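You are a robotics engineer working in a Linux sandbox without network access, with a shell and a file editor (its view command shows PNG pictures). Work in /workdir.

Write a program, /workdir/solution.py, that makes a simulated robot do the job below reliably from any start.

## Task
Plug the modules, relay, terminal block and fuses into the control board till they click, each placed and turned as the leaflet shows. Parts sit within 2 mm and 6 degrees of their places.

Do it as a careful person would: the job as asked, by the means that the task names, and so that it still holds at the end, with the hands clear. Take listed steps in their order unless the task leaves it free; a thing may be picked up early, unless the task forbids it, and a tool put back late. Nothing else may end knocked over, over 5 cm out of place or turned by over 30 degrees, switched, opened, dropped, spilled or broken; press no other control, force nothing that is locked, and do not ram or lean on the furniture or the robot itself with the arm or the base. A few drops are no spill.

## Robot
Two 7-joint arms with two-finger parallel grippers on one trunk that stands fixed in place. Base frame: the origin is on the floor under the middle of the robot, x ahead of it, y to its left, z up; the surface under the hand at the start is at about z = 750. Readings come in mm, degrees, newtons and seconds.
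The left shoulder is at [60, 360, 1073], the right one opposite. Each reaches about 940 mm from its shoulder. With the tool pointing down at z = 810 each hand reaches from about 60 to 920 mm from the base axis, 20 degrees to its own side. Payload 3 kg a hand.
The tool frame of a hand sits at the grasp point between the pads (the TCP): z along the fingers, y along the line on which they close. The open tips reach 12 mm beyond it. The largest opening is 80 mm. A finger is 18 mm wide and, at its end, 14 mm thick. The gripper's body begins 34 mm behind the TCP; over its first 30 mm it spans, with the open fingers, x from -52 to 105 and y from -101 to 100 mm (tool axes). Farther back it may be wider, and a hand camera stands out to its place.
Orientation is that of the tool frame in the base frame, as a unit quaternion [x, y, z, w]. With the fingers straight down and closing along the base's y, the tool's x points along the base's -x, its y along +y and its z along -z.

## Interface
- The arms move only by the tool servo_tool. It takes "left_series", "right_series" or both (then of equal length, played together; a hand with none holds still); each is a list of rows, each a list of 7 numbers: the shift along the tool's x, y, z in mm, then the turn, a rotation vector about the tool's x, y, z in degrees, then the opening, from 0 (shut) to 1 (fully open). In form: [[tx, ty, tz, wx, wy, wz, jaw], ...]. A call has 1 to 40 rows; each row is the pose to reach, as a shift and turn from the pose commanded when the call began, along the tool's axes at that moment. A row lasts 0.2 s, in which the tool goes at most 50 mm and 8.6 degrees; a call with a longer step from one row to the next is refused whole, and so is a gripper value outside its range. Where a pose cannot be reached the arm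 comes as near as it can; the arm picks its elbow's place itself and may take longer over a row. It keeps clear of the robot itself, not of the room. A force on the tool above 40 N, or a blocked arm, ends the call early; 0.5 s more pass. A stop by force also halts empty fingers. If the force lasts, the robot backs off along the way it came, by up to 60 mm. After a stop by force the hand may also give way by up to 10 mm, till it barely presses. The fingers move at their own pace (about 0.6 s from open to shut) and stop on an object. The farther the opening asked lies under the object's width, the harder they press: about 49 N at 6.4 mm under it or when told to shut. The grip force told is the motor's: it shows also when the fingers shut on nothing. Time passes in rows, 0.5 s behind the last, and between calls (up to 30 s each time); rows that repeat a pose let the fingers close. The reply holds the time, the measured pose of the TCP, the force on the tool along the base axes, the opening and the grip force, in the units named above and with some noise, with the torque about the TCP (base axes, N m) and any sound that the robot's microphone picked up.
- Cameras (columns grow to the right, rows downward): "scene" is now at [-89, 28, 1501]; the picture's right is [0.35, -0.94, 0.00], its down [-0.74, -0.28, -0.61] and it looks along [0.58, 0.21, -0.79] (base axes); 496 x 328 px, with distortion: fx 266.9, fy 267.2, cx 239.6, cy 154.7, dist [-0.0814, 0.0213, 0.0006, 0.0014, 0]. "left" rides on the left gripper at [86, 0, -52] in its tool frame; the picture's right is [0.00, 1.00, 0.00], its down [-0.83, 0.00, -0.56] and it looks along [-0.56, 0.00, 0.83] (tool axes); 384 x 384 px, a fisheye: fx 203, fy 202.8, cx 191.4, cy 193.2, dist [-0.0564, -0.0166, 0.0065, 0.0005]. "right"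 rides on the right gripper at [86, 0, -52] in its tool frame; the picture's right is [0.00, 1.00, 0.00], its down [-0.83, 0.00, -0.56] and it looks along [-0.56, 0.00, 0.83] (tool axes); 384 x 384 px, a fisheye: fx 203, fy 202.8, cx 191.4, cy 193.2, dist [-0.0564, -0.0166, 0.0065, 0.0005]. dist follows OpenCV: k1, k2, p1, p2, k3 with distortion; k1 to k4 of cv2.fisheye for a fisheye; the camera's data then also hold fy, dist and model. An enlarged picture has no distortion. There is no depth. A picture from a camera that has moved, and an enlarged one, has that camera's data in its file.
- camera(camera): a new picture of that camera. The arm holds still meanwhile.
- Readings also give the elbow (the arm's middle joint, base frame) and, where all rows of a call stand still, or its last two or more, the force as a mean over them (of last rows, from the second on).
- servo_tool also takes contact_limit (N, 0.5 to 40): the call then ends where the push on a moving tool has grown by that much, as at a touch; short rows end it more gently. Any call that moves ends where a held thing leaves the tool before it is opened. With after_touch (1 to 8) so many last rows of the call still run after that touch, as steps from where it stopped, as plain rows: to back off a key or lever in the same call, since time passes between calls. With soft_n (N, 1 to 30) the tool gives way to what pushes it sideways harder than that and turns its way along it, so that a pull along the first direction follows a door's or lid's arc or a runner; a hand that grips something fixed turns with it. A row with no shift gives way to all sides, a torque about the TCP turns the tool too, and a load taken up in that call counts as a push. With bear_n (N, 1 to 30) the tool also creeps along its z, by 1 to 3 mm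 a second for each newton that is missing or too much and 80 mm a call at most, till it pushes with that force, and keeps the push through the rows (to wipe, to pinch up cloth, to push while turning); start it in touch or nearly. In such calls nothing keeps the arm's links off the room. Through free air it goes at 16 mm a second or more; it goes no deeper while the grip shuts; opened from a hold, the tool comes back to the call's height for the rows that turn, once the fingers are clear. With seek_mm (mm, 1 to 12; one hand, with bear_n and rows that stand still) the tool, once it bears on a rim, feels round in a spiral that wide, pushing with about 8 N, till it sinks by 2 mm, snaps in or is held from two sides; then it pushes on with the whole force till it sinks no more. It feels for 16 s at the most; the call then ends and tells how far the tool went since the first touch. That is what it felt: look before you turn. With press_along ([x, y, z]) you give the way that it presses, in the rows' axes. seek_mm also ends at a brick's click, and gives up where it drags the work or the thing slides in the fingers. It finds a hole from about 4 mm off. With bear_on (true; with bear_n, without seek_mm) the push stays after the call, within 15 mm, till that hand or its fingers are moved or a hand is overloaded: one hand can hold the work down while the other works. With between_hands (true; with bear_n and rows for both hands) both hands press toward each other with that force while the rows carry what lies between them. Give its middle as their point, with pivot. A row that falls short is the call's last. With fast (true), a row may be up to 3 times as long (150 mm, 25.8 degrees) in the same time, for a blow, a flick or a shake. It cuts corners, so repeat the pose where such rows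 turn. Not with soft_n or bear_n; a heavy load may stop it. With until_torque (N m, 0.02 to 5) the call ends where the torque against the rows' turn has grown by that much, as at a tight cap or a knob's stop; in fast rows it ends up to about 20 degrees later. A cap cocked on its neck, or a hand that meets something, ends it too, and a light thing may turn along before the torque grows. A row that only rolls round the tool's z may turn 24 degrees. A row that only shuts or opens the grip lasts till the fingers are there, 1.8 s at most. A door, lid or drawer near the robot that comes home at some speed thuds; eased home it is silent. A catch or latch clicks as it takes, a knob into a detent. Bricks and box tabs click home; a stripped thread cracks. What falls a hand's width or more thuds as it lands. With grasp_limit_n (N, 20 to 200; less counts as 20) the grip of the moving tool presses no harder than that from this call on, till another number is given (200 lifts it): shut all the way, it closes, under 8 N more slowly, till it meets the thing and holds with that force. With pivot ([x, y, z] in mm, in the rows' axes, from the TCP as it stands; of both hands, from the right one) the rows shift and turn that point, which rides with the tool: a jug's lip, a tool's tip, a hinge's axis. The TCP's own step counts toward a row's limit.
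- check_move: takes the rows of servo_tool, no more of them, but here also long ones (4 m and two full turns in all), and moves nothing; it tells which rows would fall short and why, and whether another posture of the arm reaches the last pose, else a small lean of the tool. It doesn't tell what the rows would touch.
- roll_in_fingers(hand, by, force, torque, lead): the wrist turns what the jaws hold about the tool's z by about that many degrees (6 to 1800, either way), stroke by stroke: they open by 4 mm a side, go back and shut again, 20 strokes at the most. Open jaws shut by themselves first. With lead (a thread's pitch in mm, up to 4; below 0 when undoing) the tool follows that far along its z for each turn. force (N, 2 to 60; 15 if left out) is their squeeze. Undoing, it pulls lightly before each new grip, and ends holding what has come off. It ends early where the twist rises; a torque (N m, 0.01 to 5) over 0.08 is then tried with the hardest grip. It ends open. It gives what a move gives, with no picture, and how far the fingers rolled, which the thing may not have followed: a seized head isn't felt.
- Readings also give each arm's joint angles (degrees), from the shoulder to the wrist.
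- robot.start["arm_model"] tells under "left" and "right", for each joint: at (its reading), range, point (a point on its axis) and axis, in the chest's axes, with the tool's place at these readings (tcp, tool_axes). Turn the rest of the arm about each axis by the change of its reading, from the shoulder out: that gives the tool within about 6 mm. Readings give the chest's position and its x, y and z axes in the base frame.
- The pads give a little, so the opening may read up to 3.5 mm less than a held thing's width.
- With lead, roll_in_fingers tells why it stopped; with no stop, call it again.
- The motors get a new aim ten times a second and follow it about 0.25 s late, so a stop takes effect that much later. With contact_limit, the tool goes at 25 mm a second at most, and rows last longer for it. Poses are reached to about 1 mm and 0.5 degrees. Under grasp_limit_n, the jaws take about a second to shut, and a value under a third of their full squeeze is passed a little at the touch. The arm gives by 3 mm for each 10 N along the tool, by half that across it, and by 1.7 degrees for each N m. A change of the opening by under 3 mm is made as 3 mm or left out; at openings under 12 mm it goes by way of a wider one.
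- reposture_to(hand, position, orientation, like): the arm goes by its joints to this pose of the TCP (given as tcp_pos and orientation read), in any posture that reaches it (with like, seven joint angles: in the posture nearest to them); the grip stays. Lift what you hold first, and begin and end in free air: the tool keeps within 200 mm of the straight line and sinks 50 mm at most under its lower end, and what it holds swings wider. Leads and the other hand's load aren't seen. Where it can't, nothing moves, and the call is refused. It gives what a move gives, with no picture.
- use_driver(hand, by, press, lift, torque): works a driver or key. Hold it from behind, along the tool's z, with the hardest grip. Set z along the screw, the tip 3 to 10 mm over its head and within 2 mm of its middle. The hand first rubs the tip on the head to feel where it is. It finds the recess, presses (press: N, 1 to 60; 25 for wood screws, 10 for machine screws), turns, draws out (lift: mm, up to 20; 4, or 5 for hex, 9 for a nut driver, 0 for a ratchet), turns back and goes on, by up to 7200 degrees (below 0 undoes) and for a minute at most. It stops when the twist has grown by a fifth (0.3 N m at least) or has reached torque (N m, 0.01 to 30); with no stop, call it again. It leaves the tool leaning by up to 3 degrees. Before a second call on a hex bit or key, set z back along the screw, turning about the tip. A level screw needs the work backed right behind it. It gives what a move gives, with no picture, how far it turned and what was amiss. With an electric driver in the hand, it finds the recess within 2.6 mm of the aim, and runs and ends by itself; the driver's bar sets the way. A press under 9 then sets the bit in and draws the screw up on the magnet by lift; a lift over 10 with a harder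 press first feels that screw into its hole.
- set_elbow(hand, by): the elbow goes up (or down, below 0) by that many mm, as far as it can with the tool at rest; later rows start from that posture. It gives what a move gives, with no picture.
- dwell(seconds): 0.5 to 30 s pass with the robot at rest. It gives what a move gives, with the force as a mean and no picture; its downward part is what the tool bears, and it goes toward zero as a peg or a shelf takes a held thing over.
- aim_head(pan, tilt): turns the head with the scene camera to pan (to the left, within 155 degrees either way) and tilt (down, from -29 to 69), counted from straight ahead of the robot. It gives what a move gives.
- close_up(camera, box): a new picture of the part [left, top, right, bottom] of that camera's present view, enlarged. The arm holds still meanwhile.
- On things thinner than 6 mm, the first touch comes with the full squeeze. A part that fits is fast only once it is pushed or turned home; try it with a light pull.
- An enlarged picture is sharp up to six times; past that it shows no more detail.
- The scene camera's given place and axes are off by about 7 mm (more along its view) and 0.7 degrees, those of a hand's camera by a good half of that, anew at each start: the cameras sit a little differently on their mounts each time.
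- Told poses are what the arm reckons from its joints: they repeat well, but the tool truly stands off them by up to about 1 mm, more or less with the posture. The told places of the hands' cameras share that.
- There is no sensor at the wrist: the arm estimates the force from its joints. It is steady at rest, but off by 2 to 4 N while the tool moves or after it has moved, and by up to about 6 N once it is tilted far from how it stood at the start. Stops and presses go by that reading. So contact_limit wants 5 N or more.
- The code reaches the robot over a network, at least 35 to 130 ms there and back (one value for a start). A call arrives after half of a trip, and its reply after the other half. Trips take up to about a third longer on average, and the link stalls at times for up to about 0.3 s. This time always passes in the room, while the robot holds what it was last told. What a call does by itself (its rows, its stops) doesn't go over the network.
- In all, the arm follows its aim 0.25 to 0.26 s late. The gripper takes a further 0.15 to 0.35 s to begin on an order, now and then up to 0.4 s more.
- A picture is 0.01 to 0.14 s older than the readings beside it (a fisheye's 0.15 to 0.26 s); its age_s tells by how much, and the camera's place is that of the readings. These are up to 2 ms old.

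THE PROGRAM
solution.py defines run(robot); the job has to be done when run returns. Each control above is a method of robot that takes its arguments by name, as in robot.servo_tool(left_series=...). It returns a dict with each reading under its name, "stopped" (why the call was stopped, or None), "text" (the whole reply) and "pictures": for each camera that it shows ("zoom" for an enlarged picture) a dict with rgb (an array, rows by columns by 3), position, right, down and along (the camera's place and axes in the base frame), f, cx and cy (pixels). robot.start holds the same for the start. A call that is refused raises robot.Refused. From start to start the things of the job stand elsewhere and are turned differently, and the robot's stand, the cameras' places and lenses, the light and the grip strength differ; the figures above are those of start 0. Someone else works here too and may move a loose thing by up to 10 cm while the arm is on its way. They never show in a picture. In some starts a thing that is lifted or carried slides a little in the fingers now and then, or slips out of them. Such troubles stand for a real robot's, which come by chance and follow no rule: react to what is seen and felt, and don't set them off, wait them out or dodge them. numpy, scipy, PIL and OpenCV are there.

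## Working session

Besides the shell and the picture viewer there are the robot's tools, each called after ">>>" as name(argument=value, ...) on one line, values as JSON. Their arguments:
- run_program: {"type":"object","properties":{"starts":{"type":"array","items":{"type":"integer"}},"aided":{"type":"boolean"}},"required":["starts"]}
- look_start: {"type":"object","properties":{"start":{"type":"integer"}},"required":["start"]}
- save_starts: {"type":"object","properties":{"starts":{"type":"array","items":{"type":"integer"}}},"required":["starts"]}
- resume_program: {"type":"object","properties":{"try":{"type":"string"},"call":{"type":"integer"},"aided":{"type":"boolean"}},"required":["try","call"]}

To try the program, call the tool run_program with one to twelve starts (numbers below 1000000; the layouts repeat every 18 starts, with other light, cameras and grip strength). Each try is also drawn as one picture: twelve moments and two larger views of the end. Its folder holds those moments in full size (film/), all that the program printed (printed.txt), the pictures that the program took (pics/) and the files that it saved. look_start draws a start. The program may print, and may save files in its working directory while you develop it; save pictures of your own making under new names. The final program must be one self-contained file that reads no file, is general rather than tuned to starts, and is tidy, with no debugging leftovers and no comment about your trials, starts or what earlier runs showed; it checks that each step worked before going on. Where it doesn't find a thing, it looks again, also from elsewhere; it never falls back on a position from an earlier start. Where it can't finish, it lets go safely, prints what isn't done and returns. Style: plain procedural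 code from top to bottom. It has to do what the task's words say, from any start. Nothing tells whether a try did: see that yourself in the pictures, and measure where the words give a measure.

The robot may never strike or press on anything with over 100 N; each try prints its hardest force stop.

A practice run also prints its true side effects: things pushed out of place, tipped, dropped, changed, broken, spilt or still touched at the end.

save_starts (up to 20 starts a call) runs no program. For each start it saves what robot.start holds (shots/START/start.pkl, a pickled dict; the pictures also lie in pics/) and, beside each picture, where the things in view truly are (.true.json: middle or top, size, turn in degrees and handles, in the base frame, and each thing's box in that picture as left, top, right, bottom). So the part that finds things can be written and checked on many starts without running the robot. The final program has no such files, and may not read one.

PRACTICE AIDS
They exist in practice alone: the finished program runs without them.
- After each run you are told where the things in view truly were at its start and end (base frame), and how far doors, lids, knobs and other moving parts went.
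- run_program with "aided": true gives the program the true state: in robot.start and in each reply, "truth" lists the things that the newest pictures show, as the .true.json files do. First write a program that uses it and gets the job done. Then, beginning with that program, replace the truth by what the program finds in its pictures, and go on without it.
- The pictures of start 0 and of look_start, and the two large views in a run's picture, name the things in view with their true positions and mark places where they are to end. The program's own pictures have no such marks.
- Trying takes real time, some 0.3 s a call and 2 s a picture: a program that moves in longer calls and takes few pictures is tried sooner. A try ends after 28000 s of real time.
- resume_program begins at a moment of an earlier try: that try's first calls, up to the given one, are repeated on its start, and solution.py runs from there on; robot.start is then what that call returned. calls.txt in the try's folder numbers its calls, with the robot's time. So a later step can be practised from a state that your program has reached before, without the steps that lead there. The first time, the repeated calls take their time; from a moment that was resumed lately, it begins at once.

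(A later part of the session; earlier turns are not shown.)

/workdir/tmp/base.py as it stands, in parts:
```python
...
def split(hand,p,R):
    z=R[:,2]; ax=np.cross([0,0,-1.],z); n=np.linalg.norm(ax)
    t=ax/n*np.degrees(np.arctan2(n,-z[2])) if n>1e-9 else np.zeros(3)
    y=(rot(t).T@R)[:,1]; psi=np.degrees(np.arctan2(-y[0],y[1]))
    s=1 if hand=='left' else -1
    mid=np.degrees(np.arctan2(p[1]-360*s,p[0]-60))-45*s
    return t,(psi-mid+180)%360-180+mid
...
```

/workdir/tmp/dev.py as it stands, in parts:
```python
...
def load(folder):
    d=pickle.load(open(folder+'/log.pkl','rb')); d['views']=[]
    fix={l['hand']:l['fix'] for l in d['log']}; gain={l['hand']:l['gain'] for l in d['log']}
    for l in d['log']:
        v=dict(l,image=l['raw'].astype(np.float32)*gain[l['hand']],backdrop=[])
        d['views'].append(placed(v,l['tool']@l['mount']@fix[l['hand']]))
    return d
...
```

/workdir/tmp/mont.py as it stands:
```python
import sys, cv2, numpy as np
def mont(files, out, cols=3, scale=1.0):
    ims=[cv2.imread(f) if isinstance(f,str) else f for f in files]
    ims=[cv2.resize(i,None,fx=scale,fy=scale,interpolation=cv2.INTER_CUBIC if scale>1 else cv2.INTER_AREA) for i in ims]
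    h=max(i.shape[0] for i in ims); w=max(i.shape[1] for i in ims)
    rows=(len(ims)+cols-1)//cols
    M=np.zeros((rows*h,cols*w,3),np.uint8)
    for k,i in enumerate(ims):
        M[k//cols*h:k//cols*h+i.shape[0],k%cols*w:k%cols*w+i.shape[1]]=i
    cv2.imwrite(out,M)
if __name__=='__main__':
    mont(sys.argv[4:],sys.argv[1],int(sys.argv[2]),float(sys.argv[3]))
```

```bash
cd /workdir && ls runs/017_start12 && cut -c1-210 runs/017_start12/said.txt | head -150; cat tmp/push.py tmp/v1.py
```

```text
calls.txt
film
film.png
log.pkl
pics
printed.txt
said.txt
solution.py
===== processor 24
plan left plug [0.5,0.3,0.,37.7] 18.2
locate 1 [0.3,-1.,1.,-1.,0.1,0.1] 1.92
plan left plug [-0.5,0.3,0.,37.8] 18.2
locate 2 [0.2,0.1,-0.4,0.1,0.1,-0.1] 1.84
plan left plug [-0.4,0.4,0.,37.7] 18.2
down [-0.,-0.1,0.3,-0.1,-0.1,0.5] None [1.3,-0.2,-0.9]
gap 17.1 18.2 [1.3,1.4,-1.4]
no way to socket
set down [141.4,-105.2,64.] 0.0
===== processor 88
plan left plug [2.2,-5.,0.,69.5] 18.2
locate 1 [-0.6,-1.6,1.,-0.2,1.2,0.] 1.86
plan left plug [2.,-3.9,0.,69.5] 18.2
locate 2 [-0.,0.,-0.1,0.,0.1,-0.] 1.81
plan left plug [2.,-3.8,0.,69.5] 18.2
down [-0.2,0.,0.1,-0.1,0.2,0.1] None [0.4,0.7,-1.7]
gap 17.1 18.2 [0.4,0.7,-1.8]
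held [-1.1,0.1,0.4,0.1,-0.6,0.] board [-0.6,-0.9,0.6,0.,-0.,-0.1] 0.92
over [-0.8,-0.1,7.5,0.2,0.2,0.1]
6.8:0 6.1:2 6.0:3 5.2:5 5.2:6 4.8:9 4.7:11 4.8:14 4.0:15 3.9:17 2.6:15 0.6:13* [-1.1,0.5]
end [-0.6,1.1,1.6,-0.1,0.9,0.2]
===== purple driver 165
plan right give [0.1,-0.3,0.,120.4] 20.3
locate 1 [3.8,-0.2,0.7,0.5,0.4,0.5] 1.6
plan right give [0.6,0.1,0.,121.] 20.3
locate 2 [0.2,-0.5,0.7,0.2,0.,-0.1] 1.53
plan right give [0.7,0.1,0.,120.9] 20.3
down [-0.3,0.2,-0.4,-0.,0.4,0.] None [-0.6,-0.2,2.5]
gap 19.7 20.3 [-0.3,-0.1,2.8]
locate 1 [-2.4,1.4,1.3,-0.4,0.6,-1.8] 2.19
locate 2 [0.1,-0.1,-0.1,0.4,-0.1,0.1] 2.15
down [0.1,-0.5,0.4,0.2,0.,-0.1] None [-0.2,0.9,3.6]
gap 10.4 11.0 [0.3,1.6,3.6]
held [-0.9,-0.6,1.,-0.1,-0.8,-0.] board [-1.,-0.1,0.3,-0.1,0.2,-0.2] 0.95
over [0.2,0.4,7.6,0.2,0.1,-0.1]
7.3:1 6.8:2 6.4:4 6.0:6 6.0:7 5.6:9 5.5:12 5.5:14 [0.2,0.1]
held [-0.3,-0.,0.2,-0.,-0.5,0.1] board [0.4,-0.,0.4,0.,0.1,-0.] 0.99
over [-0.1,-0.6,8.,-0.1,0.1,0.]
7.1:2 6.6:3 5.8:4 5.6:6 5.4:8 5.1:10 5.1:10 5.0:13 [0.4,-0.]
held [0.2,0.1,-0.3,-0.5,-0.,0.3] board [-0.2,-0.1,-0.,-0.1,0.,0.1] 0.93
over [0.9,0.1,7.5,-0.,-0.2,0.1]
7.4:1 7.0:2 6.2:4 6.2:8 6.2:10 6.2:13 [1.,0.1]
held [-0.1,0.,0.1,0.,0.1,-0.1] board [0.3,0.3,0.,-0.,0.1,0.] 0.92
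over [-1.5,0.,7.9,-0.,-0.1,-0.2]
7.5:1 7.1:2 6.1:4 5.9:5 5.7:8 5.7:10 5.7:12 [-1.4,-0.1]
held [-0.,-0.,0.,0.,0.,0.1] board [-0.1,-0.2,-0.,0.1,0.,-0.] 0.98
over [2.1,-0.5,7.5,-0.3,0.3,-0.3]
6.8:-0 6.8:3 6.8:5 6.8:8 6.8:10 6.8:12 [2.8,-0.5]
set down [139.9,-104.2,26.9] 10.4
===== purple driver 292
plan left plug [-1.1,1.7,0.,-0.6] 11.0
locate 1 [0.5,-0.,-0.3,1.2,-1.6,-0.] 2.29
plan left plug [0.2,0.1,0.,-0.6] 11.0
locate 2 [0.9,-0.1,-1.9,-0.,-0.6,0.2] 2.32
plan left plug [0.1,-0.5,0.,-0.4] 11.0
down [0.6,0.2,0.1,0.1,-0.4,-0.1] None [1.5,1.3,-0.9]
gap 10.4 11.0 [1.2,0.8,-0.8]
held [0.4,-0.,-0.7,0.2,0.3,-0.3] board [-0.5,-0.2,0.7,-0.1,0.2,-0.2] 0.95
over [-0.,0.4,7.8,0.1,-0.,-0.2]
7.0:1 6.6:2 5.9:3 5.7:4 5.5:7 5.5:10 5.4:12 [0.2,0.4]
held [0.1,0.,-0.,-0.1,0.4,-0.] board [0.1,0.,0.2,-0.,0.,-0.] 0.97
over [-1.2,-0.4,8.,-0.1,-0.3,-0.1]
7.2:2 6.6:3 5.7:4 5.5:6 5.3:8 5.3:9 4.9:10 3.9:10 3.7:12 3.3:14 2.8:17 2.8:18 0.2:13* [-0.4,0.3]
end [-0.8,0.1,0.7,0.2,0.5,0.1]
===== purple driver 347
plan left move [10.1,-8.2,0.,50.8] 24.6
locate 1 [-1.3,-1.1,0.2,0.6,0.1,0.8] 2.07
plan left move [10.2,-8.1,0.,51.6] 24.6
locate 2 [-0.6,-0.4,0.8,-0.4,-0.1,-0.3] 1.98
plan left move [10.2,-8.1,0.,51.4] 24.6
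down [-2.2,-3.3,14.,-0.,-0.,0.2] stop [1.9,1.5,-2.8]
===== purple driver 371
plan left move [10.1,-8.1,0.,51.3] 24.6
locate 1 [-1.5,0.6,-0.9,0.6,0.1,0.2] 2.07
plan left move [10.2,-8.1,0.,51.5] 24.6
locate 2 [0.,-0.1,0.1,-0.3,-0.4,-0.5] 2.08
plan left move [10.1,-8.2,0.,51.] 24.6
down [-0.5,-0.3,0.4,0.2,0.2,0.2] None [0.,1.4,-2.4]
gap 19.7 24.6 [0.2,1.3,-3.]
set down [118.2,-126.9,15.1] 19.7
===== purple driver 418
plan right give [0.2,-0.3,0.,-14.] 20.3
locate 1 [5.,-0.7,0.7,-0.7,-0.4,24.8] 2.14
plan right give [-0.3,-0.8,0.,10.8] 20.3
locate 1 [-0.,-0.3,-0.1,0.1,0.3,0.1] 2.12
plan right give [-0.2,-0.5,0.,10.9] 20.3
locate 2 [-0.1,0.1,0.1,-0.3,-0.3,-0.4] 2.1
plan right give [-0.5,-0.8,0.,10.5] 20.3
down [0.,0.1,0.1,-0.2,-0.1,-0.2] None [-1.5,-0.9,2.5]
gap 19.7 20.3 [-1.4,-1.1,2.5]
locate 1 [-2.,-0.5,0.3,-0.4,0.7,-0.7] 2.25
locate 2 [0.4,-0.5,-0.3,1.4,0.6,1.1] 2.09
down [-0.2,-0.4,0.3,-0.1,-0.2,0.1] None [0.8,2.5,2.9]
gap 10.4 11.0 [0.4,2.7,2.5]
held [-0.7,-0.5,0.5,0.3,-0.6,0.2] board [-0.1,0.1,0.6,0.1,0.4,-0.1] 0.96
over [0.3,0.,7.5,-0.1,-0.2,0.1]
7.3:2 6.4:3 6.4:5 6.3:7 6.3:10 6.3:12 [0.2,0.2]
held [-0.5,-0.,0.4,0.1,-0.4,0.] board [-0.2,-0.,0.1,0.,0.,-0.1] 0.95
over [-0.5,0.1,7.4,0.1,-0.,0.3]
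6.9:2 6.3:3 5.7:4 5.5:5 5.0:7 4.5:10 4.5:10 4.5:13 4.5:15 4.5:18 4.3:20 4.3:24 0.2:15* [0.1,0.]
end [0.4,0.2,0.8,0.2,-2.7,0.3]
===== purple driver 512
plan left move [0.,0.,0.,36.6] 22.2
locate 1 [-1.2,0.4,-0.2,0.4,0.,0.1] 2.25
plan left move [0.,0.,0.,26.7] 20.3
locate 2 [0.5,0.2,-0.9,0.3,0.6,0.3] 2.14
plan left move [0.,0.,0.,27.] 20.5
down [1.,-0.9,1.1,-0.,0.,0.2] None [2.4,1.,0.]
gap 19.7 20.5 [2.8,1.3,-1.1]
set down [121.8,-125.1,15.9] 19.7
===== purple driver 539
plan right give [0.6,0.2,0.,27.1] 20.3
locate 1 [1.7,-0.7,-1.3,-0.5,-0.8,0.6] 2.15
plan right give [0.,-0.6,0.,27.7] 20.3
locate 2 [1.4,0.9,-2.3,-0.7,1.,-0.4] 2.14
plan right give [-0.7,0.4,0.,27.3] 20.3
down [0.5,-0.4,0.8,0.2,0.2,-0.] None [-2.5,-1.5,4.1]
gap 19.7 20.3 [-3.,-0.4,3.7]
locate 1 [-2.9,-2.4,1.3,2.6,0.7,-2.2] 2.44
locate 2 [1.1,-1.4,-0.9,-0.,-0.6,1.1] 2.3
down [-0.2,-0.2,-0.7,0.2,-0.,0.1] None [1.8,-0.3,1.9]
gap 10.4 11.0 [1.6,-0.7,3.]
no way to socket
set down [138.5,-105.1,70.4] 0.0
===== purple driver 598
plan right give [0.,-0.4,0.,90.7] 20.3
locate 1 [2.5,0.4,0.8,0.4,0.1,-0.2] 1.97
plan right give [0.4,-0.3,0.,90.5] 20.3
locate 2 [-0.1,-0.5,0.7,0.3,0.1,-0.1] 1.81
plan right give [10.7,-0.2,0.,90.4] 20.3
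down [-0.1,-1.4,4.4,0.,0.1,-0.1] stop [-1.8,-0.2,1.9]
===== purple driver 643
plan right give [0.4,-0.5,0.,90.7] 20.3
locate 1 [2.2,0.5,0.9,0.3,0.3,0.] 1.91
plan right give [0.7,-0.2,0.,90.7] 20.3
locate 2 [-0.1,0.2,-0.2,-0.,-1.,-0.7] 1.8
plan right give [0.7,-1.3,0.,89.9] 20.3
down [-0.1,0.1,4.5,0.,0.2,0.2] stop [0.4,0.7,1.1]
===== purple driver 688
plan right give [0.5,-0.5,0.,90.6] 20.3
locate 1 [2.,0.4,1.,0.2,0.4,0.3] 1.82
plan right give [0.7,-0.2,0.,90.8] 20.3
locate 2 [0.,0.1,-0.2,-0.,-0.,-0.2] 1.91
plan right give [0.7,-0.2,0.,90.6] 20.3
down [-0.1,0.6,0.1,-0.2,0.2,0.] None [-3.,-1.5,5.]
gap 19.4 20.3 [-1.4,0.1,1.9]
locate 1 [-2.5,-0.2,1.2,-0.5,-0.6,0.] 2.19
locate 2 [0.2,-0.6,-0.4,0.3,0.9,-0.9] 2.18
down [0.1,0.2,-0.1,-0.1,0.3,-0.1] None [-0.1,-0.4,3.7]
import pickle,sys,re,numpy as np
np.set_printoptions(precision=1,suppress=True,linewidth=200)
d=pickle.load(open(sys.argv[1]+'/log.pkl','rb'))
def val(t,k):
    m=re.search(k+r': (\[.*?\])',t); return np.array(eval(m.group(1))) if m else None
T=d['txt']; a,b=int(sys.argv[2]),int(sys.argv[3])
if b==0:
    print([(i,t[0]) for i,t in enumerate(T) if 'snap' in t[3]]); print(T[a][3]); sys.exit()
p0=f0=None
for i in range(a,b):
    t=T[i][3]; p=val(t,'left_tcp_pos'); f=val(t,'left_mean force'); q=val(t,'left_ft_torque')
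    if p0 is None: p0=p
    print(i,p-p0,f,val(t,'left_wrist_force'),(q*100).round(),'snap' if 'snap' in t else '',T[i][2] or '')
exec(open('/workdir/tmp/dev.py').read())
d=load(sys.argv[1]); V=d['views']
if len(sys.argv)==2:
    last=None
    for i,v in enumerate(V):
        if v['tag']!=last: print('\n',v['tag'],end=': '); last=v['tag']
        if 'dist' not in v and v['gap']<70: print('%d%s%.0f'%(i,v['hand'][0],v['gap']),end=' ')
else:
    ims=[]
    for i in map(int,sys.argv[2:]):
        im=draw(None,None,V[i],1); cv2.putText(im,str(i),(5,20),0,.6,(0,255,255)); ims.append(im)
    mont(ims,'/workdir/tmp/a.png',4)
```

```bash
cd /workdir && cat tmp/dev.py tmp/off.py tmp/q4.py; head -c 1500 runs/017_start12/calls.txt
```

```text
import glob,pickle,sys,os
os.environ['OMP_NUM_THREADS']='1';os.environ['OPENBLAS_NUM_THREADS']='1'
sys.path.insert(0,'/workdir/tmp')
for _f in sorted(glob.glob('/workdir/src/[0-9]*.py')): exec(compile(open(_f).read(),_f,'exec'))
from mont import mont
np.set_printoptions(precision=2,suppress=True,linewidth=170)
def oldview(l,he=np.zeros(6),wb=(1,1,1)):
    p=l['pic']; cam=np.eye(4); cam[:3,:3]=Rotation.from_matrix(np.c_[p['right'],p['down'],p['along']]).as_matrix(); cam[:3,3]=p['position']
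    tool=np.eye(4); tool[:3,:3]=l['pose'][1]; tool[:3,3]=l['pose'][0]
    v=dict(image=p['rgb'].astype(np.float32)*np.array(wb,np.float32),f=p['f'],centre=np.array([p['cx'],p['cy']]),screens=[(tool,*hand_boxes(l.get('gap',80),3))],told=cam,tool=tool,backdrop=[])
    return placed(v,cam@frame(he[3:],he[:3]))
def draw(model,pose,view,s=2,gam=0.8,im=None):
    if im is None: im=cv2.resize((255*np.clip(view['image'][...,::-1]/255.,0,1)**gam).astype(np.uint8),None,fx=s,fy=s,interpolation=cv2.INTER_CUBIC)
    if model is None: return im
    e=seen_edges(model,pose,view)
    for (u,v),q in zip(e['pixels'],e['outline']): cv2.circle(im,(int(((u+.5)*s-.5)*16),int(((v+.5)*s-.5)*16)),12,(0,255,255) if q else (255,255,0),-1,cv2.LINE_AA,4)
    return im
def fit_dims(blocks,p,free,items,spacing,reaches,sharp=True,prior=1.0,verbose=True):
    """items: list of [pose, [views]]; each item's pose is free"""
    p=dict(p); p0=dict(p)
    for reach in reaches:
        m=make_model(blocks(p),spacing); D=[]
        for k in free:
            d=None
            for e in (1e-4,-1e-4):
                m2=make_model(blocks(dict(p,**{k:p[k]+e})),spacing)
                if m2['points'].shape==m['points'].shape: d=(m2['points']-m['points'])/e; break
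            D.append(d if d is not None else np.zeros_like(m['points']))
        D=np.array(D); A=[];b=[];W=[]
        for n,(pose,views) in enumerate(items):
            for v in views:
                e,off,w,r=edge_offsets(m,pose,v,reach,sharp)
                J=np.zeros((len(off),len(free)+6*len(items))); J[:,len(free)+6*n:len(free)+6*n+6]=e['slope']
                J[:,:len(free)]=np.einsum('knj,nj->nk',D[:,e['pick']]@pose[:3,:3].T,e['slope'][:,:3])
                A.append(J/r);b.append(off/r);W.append(w)
        A=np.concatenate(A);b=np.concatenate(b);W=np.concatenate(W); x=np.zeros(A.shape[1])
        lam=np.r_[np.full(len(free),1/prior**2),np.full(6*len(items),1/25)]
        x0=np.r_[[p0[k]-p[k] for k in free],np.zeros(6*len(items))]
        for width in(1,.6,.4,.3,.25):
            t=W/(1+((b-A@x)/width)**2)**2
            x=np.linalg.solve(A.T*t@A+np.diag(lam),A.T@(t*b)+lam*x0)
        for k,d in zip(free,x): p[k]+=d
        for n,it in enumerate(items): it[0]=nudged(it[0],x[len(free)+6*n:len(free)+6*n+6])
        if verbose: print(reach,'agree %.2f'%((W>.2)&(abs(b-A@x)<.5)).mean(),end='; ')
    print({k:round(float(v),2) for k,v in p.items()})
    return p

def load(folder):
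    d=pickle.load(open(folder+'/log.pkl','rb')); d['views']=[]
    fix={l['hand']:l['fix'] for l in d['log']}; gain={l['hand']:l['gain'] for l in d['log']}
    for l in d['log']:
        v=dict(l,image=l['raw'].astype(np.float32)*gain[l['hand']],backdrop=[])
        d['views'].append(placed(v,l['tool']@l['mount']@fix[l['hand']]))
    return d
def tagged(d,start): return [v for v in d['views'] if (v['tag'] or '').startswith(start)]

def data(s): return load('/workdir/runs/%s_start%d'%('014' if s<9 else '015',s))
NAMES={'processor':'processor module','purple driver':'purple driver module','green driver':'green driver module','relay':'orange relay','terminal block':'terminal block','red fuse':'red blade fuse','blue fuse':'blue blade fuse'}
SHORT={v:k for k,v in NAMES.items()}
exec(open('/workdir/tmp/s6.py').read().split("def support")[0])
import time
if not os.path.exists('/workdir/tmp/poses.pkl'):
    R=pickle.load(open('/workdir/tmp/cands.pkl','rb')); out=[]
    for res in R:
        L=[]
        for t,C in res:
            good=[c for c in C if (lambda e:e[0]<7 and abs(e[1])<12 and abs(e[2])<15)(wrong(t,c[0]))] or C
            pose=max(good,key=lambda c:c[1])[0]; M=MODELS[SHORT[t['name']]]
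            L.append((SHORT[t['name']],nudged(pose,np.r_[np.array(t['centre'])-carry(pose,M['middle']),0,0,0]),len(good)<len(C)))
        out.append(L)
    pickle.dump(out,open('/workdir/tmp/poses.pkl','wb'))
POSES=pickle.load(open('/workdir/tmp/poses.pkl','rb'))
class Fake:
    class Refused(Exception): pass
    def reposture_to(s,hand,position,orientation,like):
        n=dict(live['now']); n[hand+'_tcp_pos']=position; n[hand+'_orientation']=orientation; n[hand+'_joint angles']=like; n['stopped']=None; s.n+=1; return n
def world(s):
    r=Fake(); r.n=0; r.start=pickle.load(open(f'/workdir/shots/{s}/start.pkl','rb')); set_up(r)
    d=registered(s); V=tagged(d,'whole'); measure_site(V[1],d['board']); site['plugged']=[]; site['loose']=[]; find_holder(V[1])
    site['loose']=[dict(name=n,model=MODELS[n],pose=p) for n,p,_ in POSES[s]]
    for h in ('right','left'):
        assert park(h); hands[h]['parked']=joints(h)
    return r
def seat_of(k): return site['board']@frame(shift=(*STEPS[k][1:],SOCKET_TOP))
def tell(part,plan):
    if plan is None: return 'NONE'
    T=part['pose']@plan['at']; lh=lean_and_heading(plan['hand'],T)
    a=np.degrees(np.arccos(min(1,np.abs(plan["at"][:3,1]).max())))
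    return plan['hand'][0]+plan['use'][0]+('' if plan['use']!='move' and np.linalg.norm(lh[:2])<15 else '[l%d a%d%s]'%(np.linalg.norm(lh[:2]),a,'XYZ'[np.abs(plan['at'][:3,1]).argmax()]))
exec(open('/workdir/tmp/off.py').read())
def job(s):
    world(s); t=time.time(); out=[]
    for k,(name,_,_) in enumerate(STEPS):
        part=max((p for p in site['loose'] if p['name']==name),key=lambda p:-p['pose'][1,3]); o=name[:2]+':'
        for _ in range(3):
            plan=plan_pick(part,seat_of(k)); o+=tell(part,plan)[:2]
            if plan is None or plan['use']=='plug': break
            live['now']=dict(live['now'],**{plan['hand']+'_finger_gap':plan['width']})
            held=inverse(plan['at']); site['loose']=[p for p in site['loose'] if p is not part]
            if plan['use']=='give':
                h=plan_handover(part,held,seat_of(k))
                if h is None: o+='NOH'
                else:
                    G=links_at('right',h); p=carry(inverse(site['mat']),G[2][:3,3]); q=dict(part,pose=G[2]@held)
                    g=next(g for g in top_grips(q) if plugging(seat_of(k),g,room_for('left',part)) is not None and taking(q,g,G) is not None)
                    o+='(%.0f,%.0f,%.0f|%.0f)'%(*p,lean_and_heading('left',seat_of(k)@g['at'])[3])
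                break
            r=plan_setting_down(plan['hand'],part,held,seat_of(k))
            if r is None: o+='NOPUT'; break
            part['pose']=r[1]@held; site['loose'].append(part); o+='>%.0f,%.0f '%tuple(carry(inverse(site['mat']),middle_of(part))[:2])
        out.append(o); live['now']=dict(live['now'],left_finger_gap=30,right_finger_gap=30)
        site['loose']=[p for p in site['loose'] if p is not part]; site['plugged'].append(dict(part,pose=seat_of(k)))
    return ' '.join([str(s)]+out+['%.0fs'%(time.time()-t)])
with Pool(2) as p: print('\n'.join(p.map(job,list(map(int,sys.argv[1:])) or range(18),1)))
1 3.0 s reposture_to
2 5.2 s reposture_to
3 5.3 s close_up
4 5.4 s close_up
5 7.8 s reposture_to
6 7.8 s close_up
7 8.0 s camera
8 10.2 s reposture_to
9 13.0 s reposture_to
10 13.1 s camera
11 13.2 s close_up
12 13.3 s close_up
13 17.0 s reposture_to
14 19.2 s reposture_to
15 19.3 s camera
16 20.8 s reposture_to
17 20.9 s camera
18 21.3 s close_up
19 21.4 s close_up
20 21.5 s close_up
21 21.6 s close_up
22 21.7 s close_up
23 21.8 s close_up
24 21.9 s close_up
25 22.0 s close_up
26 22.1 s close_up
27 22.2 s close_up
28 22.3 s close_up
29 22.4 s close_up
30 22.4 s close_up
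31 22.5 s close_up
32 22.6 s close_up
33 24.3 s reposture_to
34 24.4 s close_up
35 24.6 s close_up
36 24.7 s close_up
37 24.8 s close_up
38 24.9 s close_up
39 25.0 s close_up
40 25.0 s close_up
41 25.1 s close_up
42 25.2 s close_up
43 25.3 s close_up
44 25.4 s close_up
45 25.5 s close_up
46 25.6 s close_up
47 25.7 s close_up
48 25.8 s close_up
49 58.1 s reposture_to
50 59.9 s servo_tool
51 60.0 s close_up
52 64.1 s servo_tool
53 64.2 s close_up
54 68.1 s servo_tool
55 69.7 s servo_tool
56 71.3 s servo_tool
57 72.5 s servo_tool
58 76.2 s reposture_to
59 77.8 s reposture_to
60 79.4 s servo_tool
61 80.6 s servo_tool
62 82.5 s reposture_to
63 82.5 s camera
64 84.2 s reposture_to
65 84.3 s camera
66 84.7 s close_up
67 84.8 s close_up
68 84.9 s close_up
69 85.0 s close_up
70 85.1 s close_up
71 85.2 s close_up
72 85.3 s close_up
73 85.4 s close_up
74 85.5 s close_up
75 85.6 s close_up
76 85.7 s close_up
77 85.8 s cl
```

```bash
cd /workdir && ls shots/12 shots/12/pics; python3 -c "
import json
d=json.load(open('shots/12/pics/000_left.true.json'))
print(json.dumps(d)[:1500])"; sed -n 150,400p runs/017_start12/said.txt | cut -c1-330 | grep -v '^plan\|^locate\|^down' | head -70
```

```text
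shots/12:
pics
start.pkl

shots/12/pics:
000_left.json
000_left.png
000_left.true.json
000_right.json
000_right.png
000_right.true.json
000_scene.json
000_scene.png
000_scene.true.json
{"time_s": 0.0, "things": [{"name": "purple driver module", "centre": [487.0, 494.0, 759.0], "size": [15.0, 20.0, 22.0], "yaw": 27.0, "tilt": 100, "foot_top_z": [750.0, 769.0], "box": [212, 172, 222, 185]}, {"name": "purple driver module", "centre": [401.0, 87.0, 759.0], "size": [15.0, 20.0, 22.0], "yaw": 121.0, "tilt": 100, "foot_top_z": [750.0, 769.0], "box": [44, 146, 54, 158]}, {"name": "purple driver module", "centre": [432.0, 513.0, 759.0], "size": [15.0, 20.0, 22.0], "yaw": 32.0, "tilt": 100, "foot_top_z": [750.0, 769.0], "box": [222, 148, 234, 161]}, {"name": "green driver module", "centre": [337.0, 135.0, 759.0], "size": [15.0, 20.0, 22.0], "yaw": -56.0, "tilt": 100, "foot_top_z": [750.0, 769.0], "box": [50, 118, 63, 131]}, {"name": "processor module", "centre": [386.0, 214.0, 760.0], "size": [46.0, 18.0, 16.0], "yaw": 38.0, "tilt": 0, "foot_top_z": [752.0, 768.0], "box": [75, 129, 98, 152]}, {"name": "red blade fuse", "centre": [452.0, 67.0, 754.0], "size": [19.0, 5.0, 19.0], "yaw": -148.0, "tilt": 87, "foot_top_z": [751.0, 757.0], "box": [46, 164, 54, 173]}, {"name": "blue blade fuse", "centre": [406.0, 371.0, 754.0], "size": [19.0, 5.0, 19.0], "yaw": 84.0, "tilt": 87, "foot_top_z": [751.0, 757.0], "box": [153, 137, 163, 147]}, {"name": "orange relay", "centre": [569.0, 165.0, 760.0], "size": [19.0, 15.0, 21.0], "yaw": -175.0, "tilt": 90, "foot_top_z": [752.0, 767.0], "box": [84, 203, 93, 212]}, {"name": "terminal block", "centre": [404.0, 266.0, 758.0], "size": [2
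gap 10.4 11.0 [-0.1,-0.5,3.5]
held [-0.8,0.1,0.4,0.1,-1.4,0.1] board [-0.9,-0.2,0.7,0.1,0.3,-0.] 0.97
over [0.6,0.3,8.,0.2,0.1,0.6]
7.8:-0 7.4:2 6.9:4 6.7:6 6.5:8 6.2:10 5.7:12 5.5:12 [0.6,0.2]
held [0.1,0.1,0.9,-0.3,1.,-0.] board [0.9,0.2,0.1,0.1,0.1,-0.] 0.95
over [-0.3,0.,7.8,-0.1,-0.2,-0.1]
7.3:1 6.3:4 6.1:5 5.8:7 5.7:8 5.5:10 5.3:12 [-0.,0.]
held [-0.2,-0.,0.1,-0.1,-0.7,-0.1] board [0.1,-0.,0.1,0.,0.,-0.] 0.97
over [0.4,0.1,7.3,0.1,0.1,0.]
7.0:1 6.5:3 6.3:4 6.1:7 6.1:10 6.1:10 6.1:12 [1.,0.1]
held [0.,0.,-0.,0.,-0.1,0.] board [0.1,0.,-0.2,0.,0.,0.] 0.95
over [-1.1,0.3,7.8,-0.,-0.1,-0.]
7.2:2 6.7:4 6.4:4 5.7:6 5.6:6 5.5:8 5.5:11 5.2:13 [-1.3,0.3]
held [0.1,-0.,-0.1,0.1,0.4,-0.1] board [-0.3,-0.2,0.,-0.,0.,-0.] 0.97
over [2.1,0.,7.7,-0.2,0.1,0.1]
6.6:-0 6.5:2 6.5:4 6.5:7 6.5:9 6.5:12 6.5:14 [2.7,-0.4]
set down [140.3,-104.6,27.3] 10.4
===== purple driver 832
gap 10.4 11.0 [1.2,1.5,-2.3]
held [-0.1,-0.1,0.3,-0.,-0.3,0.] board [-0.1,-0.2,0.7,0.2,0.2,-0.1] 0.95
over [-0.3,0.5,7.4,0.1,0.4,0.1]
7.0:1 6.3:3 6.1:5 5.6:6 5.6:7 5.5:9 5.2:12 4.7:14 4.6:14 4.6:17 4.5:20 4.5:22 4.5:25 4.4:27 4.4:30 -0.1:21* [0.2,0.5]
end [-0.,0.4,1.,0.1,-0.,0.1]
===== green driver 876
gap 19.7 20.3 [-1.9,-0.2,1.7]
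gap 10.4 11.0 [0.3,0.2,2.7]
held [-1.1,-0.6,1.4,-0.1,-0.2,0.1] board [0.2,-0.1,0.,0.3,0.2,-0.] 0.95
over [-0.2,0.2,8.2,0.2,0.2,-0.1]
7.7:2 6.8:2 6.6:3 6.2:5 5.8:7 5.8:7 5.8:11 5.8:13 [0.2,0.3]
held [0.1,-0.,-0.,-0.1,0.1,0.1] board [0.2,0.4,0.8,0.,-0.1,0.] 0.95
over [-0.8,0.,7.8,-0.2,0.1,0.2]
7.4:1 6.1:2 5.8:4 5.7:5 5.4:8 5.0:9 4.9:12 [-0.3,-0.1]
held [-0.1,-0.,0.,0.,-0.,0.] board [0.2,-0.,0.1,0.,-0.1,0.] 0.95
over [1.,-0.3,7.6,-0.4,-0.,0.1]
6.5:0 6.3:3 6.3:6 6.3:8 6.3:11 6.3:13 [1.1,-0.4]
held [-0.1,0.,0.1,0.,-0.2,0.] board [-0.2,0.1,-0.1,0.,-0.,0.] 0.96
over [-1.4,0.1,7.4,0.1,-0.,0.1]
6.9:1 6.1:3 5.7:4 5.6:5 5.6:7 5.6:9 5.1:10 4.2:11 3.9:12 3.5:14 3.5:15 3.0:17 0.6:14* [-0.2,-0.]
end [-0.7,-0.,1.3,0.2,0.8,0.3]
===== relay 993
gap 18.0 19.0 [-1.6,0.4,1.2]
gap 14.5 15.5 [-0.7,0.4,1.8]
held [-0.3,0.,-0.1,0.1,-1.7,0.] board [-0.4,-0.2,-0.4,-0.1,0.2,-0.] 0.97
over [0.7,-0.8,8.2,0.1,0.,0.1]
7.3:1 7.0:3 7.0:4 6.4:6 6.1:9 6.0:12 [0.9,-0.8]
held [0.8,0.1,-0.2,0.,1.9,0.1] board [0.7,-0.1,0.5,0.1,-0.1,-0.] 0.97
over [0.2,-1.4,7.8,-0.3,0.3,-0.1]
7.1:1 7.0:3 6.5:4 6.5:6 6.2:8 6.2:11 6.2:13 [0.3,-1.5]
held [-0.,-0.,-0.3,0.,-0.8,0.1] board [-0.,0.,-0.,0.,0.1,-0.] 0.91
over [-0.1,0.6,7.9,0.,-0.1,-0.3]
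7.9:2 7.9:4 7.8:7 7.8:10 7.8:12 [-0.,0.5]
held [-0.2,-0.,0.1,0.,0.2,0.] board [-0.1,-0.1,0.2,-0.1,-0.,0.1] 0.96
over [0.1,-1.4,8.2,-0.1,-0.1,0.2]
7.5:1 6.8:2 6.7:4 6.3:6 6.2:10 6.2:12 [0.3,-1.1]
held [-0.5,-0.1,0.5,0.1,0.5,-0.] board [0.1,0.1,-0.1,-0.,-0.,0.] 0.96
over [-0.1,2.,8.,0.4,-0.1,0.4]
7.0:-0 6.1:-0 4.8:-0 3.8:0 2.5:0 1.8:1 1.5:3 1.4:7 1.4:9 1.4:12 1.4:14 1.4:17 1.4:20 1.4:22 1.4:25 1.4:27 1.3:30 1.3:32 1.3:32 1.0:35 [0.1,2.8]
set down [140.5,-104.7,25.9] 14.5
===== relay 1128
gap 14.5 15.5 [0.6,0.2,-1.4]
held [-0.2,0.1,0.2,0.3,0.4,-0.1] board [0.2,-0.4,0.8,0.2,-0.1,0.] 0.98
over [-0.3,-0.1,7.5,0.,-0.2,0.]
7.0:1 6.5:2 5.9:4 5.7:5 5.1:7 4.8:10 4.7:11 4.5:14 4.5:17 4.5:19 4.5:22 4.5:25 4.5:27 4.5:30 4.4:32 4.4:35 [0.4,-0.2]
held [0.4,-0.,-0.1,0.2,1.2,-0.] board [0.2,0.1,-0.1,0.1,-0.1,-0.] 0.97
over [0.8,0.5,7.2,-0.2,0.,-0.]
6.9:2 6.0:3 5.8:5 5.8:8 5.8:11 5.8:13 [0.9,-0.]
held [-0.1,0.,0.,-0.,-0.1,0.] board [0.3,-0.7,0.3,-0.,0.,-0.] 0.97
over [-0.3,-0.6,7.5,0.3,0.2,-0.1]
7.0:0 6.8:1 5.8:3 5.8:4 5.8:7 5.8:9 5.8:12 [0.6,0.1]
held [0.1,0.,0.2,-0.1,1.2,0.1] board [-0.3,0.5,-0.1,0.,0.,0.] 0.97
```

```bash
cd /workdir && cat > tmp/c1.py <<'E'
import pickle,sys,re,numpy as np
d=pickle.load(open(sys.argv[1]+'/log.pkl','rb'))
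def val(t,k):
    m=re.search(k+r': (\[.*?\])',t); return np.array(eval(m.group(1))) if m else None
C=[l.split() for l in open(sys.argv[1]+'/calls.txt')]
N=[int(c[0]) for c in C if c[3] not in('close_up','camera')]
T=d['txt']; print(len(N),len(T))
kind={int(c[0]):c[3] for c in C}
last=None
for i,n in enumerate(N):
    gap=float(re.search(r'left_finger_gap: ([\d.]+)',T[i][3]).group(1))
    if kind.get(n-1)=='close_up' and [kind.get(n+k) for k in range(8)]==['servo_tool']*8 and T[i][2]=={} and gap<21 and val(T[i][3],'left_tcp_pos')[2]<830:
        print(T[i][0],'after close_up',n-1,'over',n+2,val(T[i+2][3],'left_tcp_pos'),gap)
E
python3 tmp/c1.py runs/017_start12; sed -n 150,400p runs/017_start12/said.txt | cut -c1-330 | grep -v '^plan\|^locate\|^down' | sed -n '70,110p'
```

```text
1056 1056
0 processor after close_up 112 over 115 [474.5 375.4 797.4] 17.1
1 purple driver after close_up 160 over 163 [526.  386.3 803.9] 10.4
1 purple driver after close_up 174 over 177 [526.  385.5 805. ] 10.4
1 purple driver after close_up 188 over 191 [526.8 386.2 803.9] 10.4
1 purple driver after close_up 200 over 203 [524.7 386.4 804.4] 10.4
1 purple driver after close_up 213 over 216 [528.3 385.8 804.1] 10.4
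1 purple driver after close_up 241 over 244 [527.7 386.2 803.3] 10.4
1 purple driver after close_up 254 over 257 [526.6 385.6 803.6] 10.4
2 purple driver after close_up 352 over 355 [526.5 348.2 803.8] 10.4
2 purple driver after close_up 364 over 367 [525.3 348.2 804.3] 10.4
3 purple driver after close_up 539 over 542 [525.9 310.1 804.6] 10.4
3 purple driver after close_up 553 over 556 [525.6 310.1 805.3] 10.4
3 purple driver after close_up 566 over 569 [526.5 310.1 805. ] 10.4
3 purple driver after close_up 579 over 582 [525.  310.4 805.3] 10.4
3 purple driver after close_up 593 over 596 [528.1 309.8 805.2] 10.4
3 purple driver after close_up 622 over 625 [525.3 310.1 803.7] 10.4
4 green driver after close_up 672 over 675 [524.8 272.  804.5] 10.4
4 green driver after close_up 686 over 689 [524.5 272.3 805. ] 10.4
4 green driver after close_up 699 over 702 [526.3 272.  804.8] 10.4
4 green driver after close_up 711 over 714 [523.7 272.3 804.6] 10.4
5 relay after close_up 759 over 762 [490.3 270.6 803.4] 14.5
5 relay after close_up 771 over 774 [490.7 270.1 803.2] 14.5
5 relay after close_up 784 over 787 [490.2 272.2 803. ] 14.5
5 relay after close_up 795 over 798 [490.2 270.  803.7] 14.5
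5 relay after close_up 807 over 810 [490.1 272.7 803.9] 14.5
5 relay after close_up 860 over 863 [489.8 270.7 804.5] 14.5
5 relay after close_up 882 over 885 [491.1 271.5 803.9] 14.5
5 relay after close_up 894 over 897 [490.6 270.4 804.5] 14.5
5 relay after close_up 907 over 910 [491.2 271.5 804.8] 14.5
5 relay after close_up 920 over 923 [490.2 268.8 804.9] 14.5
5 relay after close_up 949 over 952 [489.8 271.7 805.3] 14.5
5 relay after close_up 963 over 966 [491.  272.9 805.6] 14.5
5 relay after close_up 976 over 979 [491.3 271.5 805.7] 14.5
5 relay after close_up 989 over 992 [490.4 271.5 805.3] 14.5
5 relay after close_up 1003 over 1006 [491.1 268.9 804.9] 14.5
5 relay after close_up 1031 over 1034 [490.7 272.3 805.1] 14.5
5 relay after close_up 1054 over 1057 [490.1 273.4 805.2] 14.5
5 relay after close_up 1078 over 1081 [490.6 271.3 805.4] 14.5
5 relay after close_up 1102 over 1105 [491.  271.9 803.1] 14.5
5 relay after close_up 1115 over 1118 [490.1 270.4 803.3] 14.5
5 relay after close_up 1144 over 1147 [490.8 271.8 804.7] 14.5
6 terminal block after close_up 1195 over 1198 [457.9 271.1 803.9] 20.0
held [0.1,0.,0.2,-0.1,1.2,0.1] board [-0.3,0.5,-0.1,0.,0.,0.] 0.97
over [0.9,0.7,7.7,-0.3,0.1,-0.1]
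7.1:1 6.9:1 5.7:4 5.7:5 5.3:7 5.3:10 5.3:12 [0.8,0.1]
held [0.5,-0.1,-0.3,0.1,0.2,-0.1] board [0.5,0.2,0.2,0.,-0.,-0.1] 0.96
over [-0.6,-2.,7.9,0.2,0.1,0.]
7.0:-0 6.0:0 6.0:2 6.0:5 6.0:7 6.0:10 5.9:13 [-0.5,-1.8]
set down [140.3,-105.1,26.2] 14.5
===== relay 1256
gap 14.5 15.5 [0.2,1.3,-1.2]
held [-0.7,-0.2,1.1,-0.1,-0.7,-0.1] board [0.1,-0.2,0.7,0.2,-0.1,0.] 0.98
over [-0.4,0.2,7.7,-0.,-0.1,-0.1]
7.1:1 6.8:2 6.2:3 5.9:4 5.5:6 5.2:9 5.2:10 4.8:12 [0.2,0.2]
held [-0.2,-0.,0.1,-0.1,0.1,-0.] board [0.3,0.,-0.,0.1,-0.,-0.] 0.94
over [0.5,1.3,8.,0.3,0.,0.1]
7.0:-1 6.1:0 6.1:2 6.1:5 6.1:7 6.1:10 6.1:12 [0.7,1.5]
held [-0.1,-0.1,0.8,-0.,0.3,-0.] board [0.2,-0.2,0.2,-0.,-0.,0.] 0.97
over [0.6,-0.,7.1,0.1,-0.1,0.2]
5.8:0 5.4:2 5.3:3 5.3:6 5.3:9 5.3:11 5.3:14 [0.7,-0.2]
held [-1.,0.,-1.,0.1,-4.6,0.1] board [0.,0.,-0.2,0.1,-0.,-0.] 0.97
over [-0.4,0.4,7.9,0.2,0.3,-0.1]
7.4:1 7.0:2 6.1:4 5.8:6 5.5:7 5.2:10 5.2:10 5.1:14 [-0.2,0.2]
held [0.2,0.,-0.1,0.,-0.,0.] board [-0.,0.2,-0.,0.,0.,-0.] 0.98
over [0.4,-1.8,7.7,0.4,-0.1,-0.2]
6.7:-0 6.7:2 6.7:5 6.7:8 6.7:10 6.6:13 [0.6,-1.9]
set down [142.3,-105.,27.1] 14.5
===== relay 1347
gap 14.5 15.5 [1.,-0.5,-1.3]
held [-1.7,0.,1.,0.1,-1.6,0.] board [0.1,-0.4,0.7,0.2,-0.1,0.] 0.98
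over [0.2,-0.,7.6,-0.3,0.3,0.2]
6.6:-1 5.8:-0 5.3:1 4.6:3 4.5:4 4.2:5 4.2:6 4.1:11 4.1:11 4.0:14 4.0:17 3.8:20 3.8:23 3.8:26 3.7:28 3.6:31 3.3:33 1.1:29 [0.3,0.7]
held [-0.4,0.,0.,0.2,-0.,-0.] board [0.3,0.2,0.1,0.1,-0.1,-0.] 0.93
over [-0.6,0.5,7.6,0.,0.,0.1]
6.6:-1 5.8:1 5.3:2 4.7:4 4.6:5 3.7:7 3.7:8 3.3:11 3.1:12 2.8:15 2.8:16 2.7:19 2.7:21 2.7:24 2.7:27 2.7:29 2.6:32 2.6:35 [-0.1,0.2]
held [-0.2,0.,0.1,0.,-0.2,-0.] board [0.1,-0.2,-0.2,-0.,-0.1,-0.] 0.98
over [0.1,-1.3,7.9,0.5,-0.,-0.3]
6.6:-0 5.7:-0 5.0:0 5.0:2 4.5:2 4.0:5 4.0:6 4.0:8 4.0:11 4.0:13 3.8:16 3.8:19 3.7:21 3.6:24 3.6:27 3.4:29 3.2:32 3.1:34 [0.,-1.4]
held [2.1,-0.,-2.1,0.3,0.4,-0.] board [0.5,-0.3,0.3,-0.,-0.,-0.] 0.97
over [0.,1.2,7.6,-0.4,0.2,0.1]
7.1:1 7.1:2 6.1:4 5.9:5 5.9:7 5.9:10 5.8:13 [0.2,1.1]
held [-0.6,0.1,0.5,0.1,0.2,-0.] board [-0.1,0.3,-0.,-0.,0.,0.] 0.98
over [-0.6,-1.2,7.2,-0.,0.,-0.4]
```

```bash
cd /workdir && cp solution.py tmp/sol_017.py && cat > tmp/x1.py <<'E'
import numpy as np, re
from scipy.spatial.transform import Rotation
np.set_printoptions(precision=1,suppress=True,linewidth=170)
def run(robot):
    r=robot.start; p0=np.array(r['left_tcp_pos']); R0=Rotation.from_quat(r['left_orientation'])
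    def tell(tag,r,txt=False):
        print(tag,np.array(r['left_tcp_pos'])-p0,(Rotation.from_quat(r['left_orientation'])*R0.inv()).as_rotvec(degrees=True),np.array(r.get('left_mean force',r['left_wrist_force'])),r['left_finger_gap'],r.get('heard',''),r['stopped'] or '',r['clock'])
        if txt: print([l for l in r['text'].split('\n') if not l.startswith(('left_','right_','clock','chest','head'))], [k for k in r if not k.startswith(('left_','right_'))])
        return r
    still=[[0,0,0,0,0,0,0]]*3
    tell('rest',robot.servo_tool(left_series=still))
    tell('seek',robot.servo_tool(left_series=still,bear_n=30,seek_mm=2),True)
    tell('rest',robot.servo_tool(left_series=still))
    for k in range(10):
        r=tell('up',robot.servo_tool(left_series=[[0,0,-2,0,0,0,0]]*3))
E
cp tmp/x1.py solution.py
```

```text
(no output)
```

>>> resume_program(try="017_start12", call=163)

```text
start 12: the program ran to its end; ended at 241 s after 13 calls; force stops 0; side effects: mb driver y is still touched; picture: runs/018_start12/film.png
truly, at the start (base frame, mm): purple driver module middle [487.0, 494.0, 759.0], turned 27.0 degrees; purple driver module middle [401.0, 87.0, 759.0], turned 121.0 degrees; purple driver module middle [432.0, 513.0, 759.0], turned 32.0 degrees; green driver module middle [337.0, 135.0, 759.0], turned -56.0 degrees; processor module middle [386.0, 214.0, 760.0], turned 38.0 degrees; red blade fuse middle [452.0, 67.0, 754.0], turned -148.0 degrees; blue blade fuse middle [406.0, 371.0, 754.0], turned 84.0 degrees; orange relay middle [569.0, 165.0, 760.0], turned -175.0 degrees; terminal block middle [404.0, 266.0, 758.0], turned -138.0 degrees; glue bottle cap middle [470.0, -120.0, 901.0], turned -90.0 degrees; parts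 holder middle [487.0, 140.0, 759.0], turned -90.0 degrees; glue bottle middle [470.0, -120.0, 821.0], turned -90.0 degrees; control board leaflet middle [730.0, 328.0, 885.0], turned -79.0 degrees
truly, at the end (base frame, mm): purple driver module middle [487.0, 494.0, 759.0], turned 27.0 degrees; purple driver module middle [528.0, 388.0, 806.0], turned -90.0 degrees; purple driver module middle [432.0, 513.0, 759.0], turned 32.0 degrees; green driver module middle [337.0, 135.0, 759.0], turned -56.0 degrees; processor module middle [475.0, 377.0, 781.0], turned -90.0 degrees; red blade fuse middle [452.0, 67.0, 754.0], turned -148.0 degrees; blue blade fuse middle [406.0, 371.0, 754.0], turned 84.0 degrees; orange relay middle [569.0, 165.0, 760.0], turned -175.0 degrees; terminal block middle [404.0, 266.0, 758.0], turned -138.0 degrees; control board leaflet middle [730.0, 328.0, 885.0], turned -79.0 degrees; parts holder middle [487.0, 140.0, 759.0], turned -90.0 degrees; glue bottle cap middle [470.0, -120.0, 901.0], turned -90.0 degrees; glue bottle middle [470.0, -120.0, 821.0], turned -90.0 degrees
rest [ 0.  -0.1  0. ] [0. 0. 0.] [ 1.2  1.1 -1.4] 10.4   220.8
seek [-0.2  0.5 -6.7] [-2.1 -0.4  0.6] [-0.9  2.   6.2] 10.4 snap stopped in row 3 (left hand): it sank and bears again, or is held from two sides; the commanded pose is now the measured one 227.7
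["left joints allow a turn about the tool's z of: [250.0, -170.0]", 'the left tool went since the first touch: [-0.3, 0.7, -5.2]', 'heard: snap', 'stopped in row 3 (left hand): it sank and bears again, or is held from two sides; the commanded pose is now the measured one'] ['stopped', 'text', 'clock', "left joints allow a turn about the tool's z of", 'the left tool went since the first touch', 'chest position', 'chest axes', 'head pan, tilt', 'heard', 'stopped in row 3 (left hand)', 'pictures']
rest [-0.2  0.5 -6.7] [-2.1 -0.4  0.6] [ 1.3  1.5 -8. ] 10.4   228.9
up [-0.2  0.6 -5.5] [-2.1 -0.4  0.6] [  0.9   1.  -10.9] 10.4   230.1
up [0.8 0.6 0.2] [-2.1 -0.6  0.6] [ 0.6  0.6 -1.6] 10.4 pop  231.3
up [0.7 0.9 1.4] [-2.1 -0.4  0.6] [ 1.7  2.2 -3.5] 10.4   232.4
up [0.6 0.8 3.4] [-2.1 -0.4  0.6] [ 1.4  1.4 -3.9] 10.4   233.6
up [0.6 0.6 5.5] [-2.1 -0.4  0.6] [ 0.7  0.8 -3.9] 10.4   234.8
up [0.6 1.1 8.2] [-2.1 -0.4  0.6] [-0.1  1.9 -4.1] 10.4   236.0
up [0.5 1.2 9.7] [-2.1 -0.4  0.6] [-1.   2.  -2.2] 10.4   237.2
up [ 0.5  1.  11.8] [-2.1 -0.4  0.6] [ 0.6  1.6 -2.3] 10.4   238.4
up [ 0.4  1.1 13.9] [-2.1 -0.4  0.6] [ 1.1  1.3 -1.5] 10.4   239.5
up [ 0.5  1.1 15.9] [-2.1 -0.4  0.6] [ 1.1  0.7 -1.6] 10.4   240.7
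```

```bash
cd /workdir && cat > tmp/x2.py <<'E'
import numpy as np, re
from scipy.spatial.transform import Rotation
np.set_printoptions(precision=1,suppress=True,linewidth=170)
OFFS=[(0,0),(1,0),(-1,0),(0,1),(0,-1),(0,0),(1.8,0),(-1.8,0),(0,1.8),(0,-1.8),(0,0)]
SEEK=2
def run(robot):
    now=[robot.start]; p0=np.array(now[0]['left_tcp_pos']); R0=Rotation.from_quat(now[0]['left_orientation'])
    def pos(): return np.array(now[0]['left_tcp_pos']),Rotation.from_quat(now[0]['left_orientation'])
    def do(rows,**k):
        now[0]=robot.servo_tool(left_series=rows,**k); return now[0]
    def tell(tag):
        r=now[0]; s=r['stopped'] or ''
        print(tag,pos()[0]-p0,(pos()[1]*R0.inv()).as_rotvec(degrees=True),np.array(r.get('left_mean force',r['left_wrist_force'])),r['left_finger_gap'],r.get('heard',''),s[29:75],r.get('the left tool went since the first touch',''),round(r['clock']))
    def go(p,R):
        q,S=pos(); do([[*map(float,S.inv().apply(p-q)),*map(float,(S.inv()*R).as_rotvec(degrees=True)),0]]*3)
    still=[[0,0,0,0,0,0,0]]*3
    for dx,dy in OFFS:
        go(p0+[dx,dy,3],R0); go(p0+[dx,dy,0],R0); a=pos()[0]-p0
        do(still,bear_n=30,seek_mm=SEEK); tell(a)
        r=do([[0,0,-z,0,0,0,0] for z in range(1,14)])
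        if 'pop' not in r.get('heard',''): tell('   up')
E
cp tmp/x2.py solution.py
```

```text
(no output)
```

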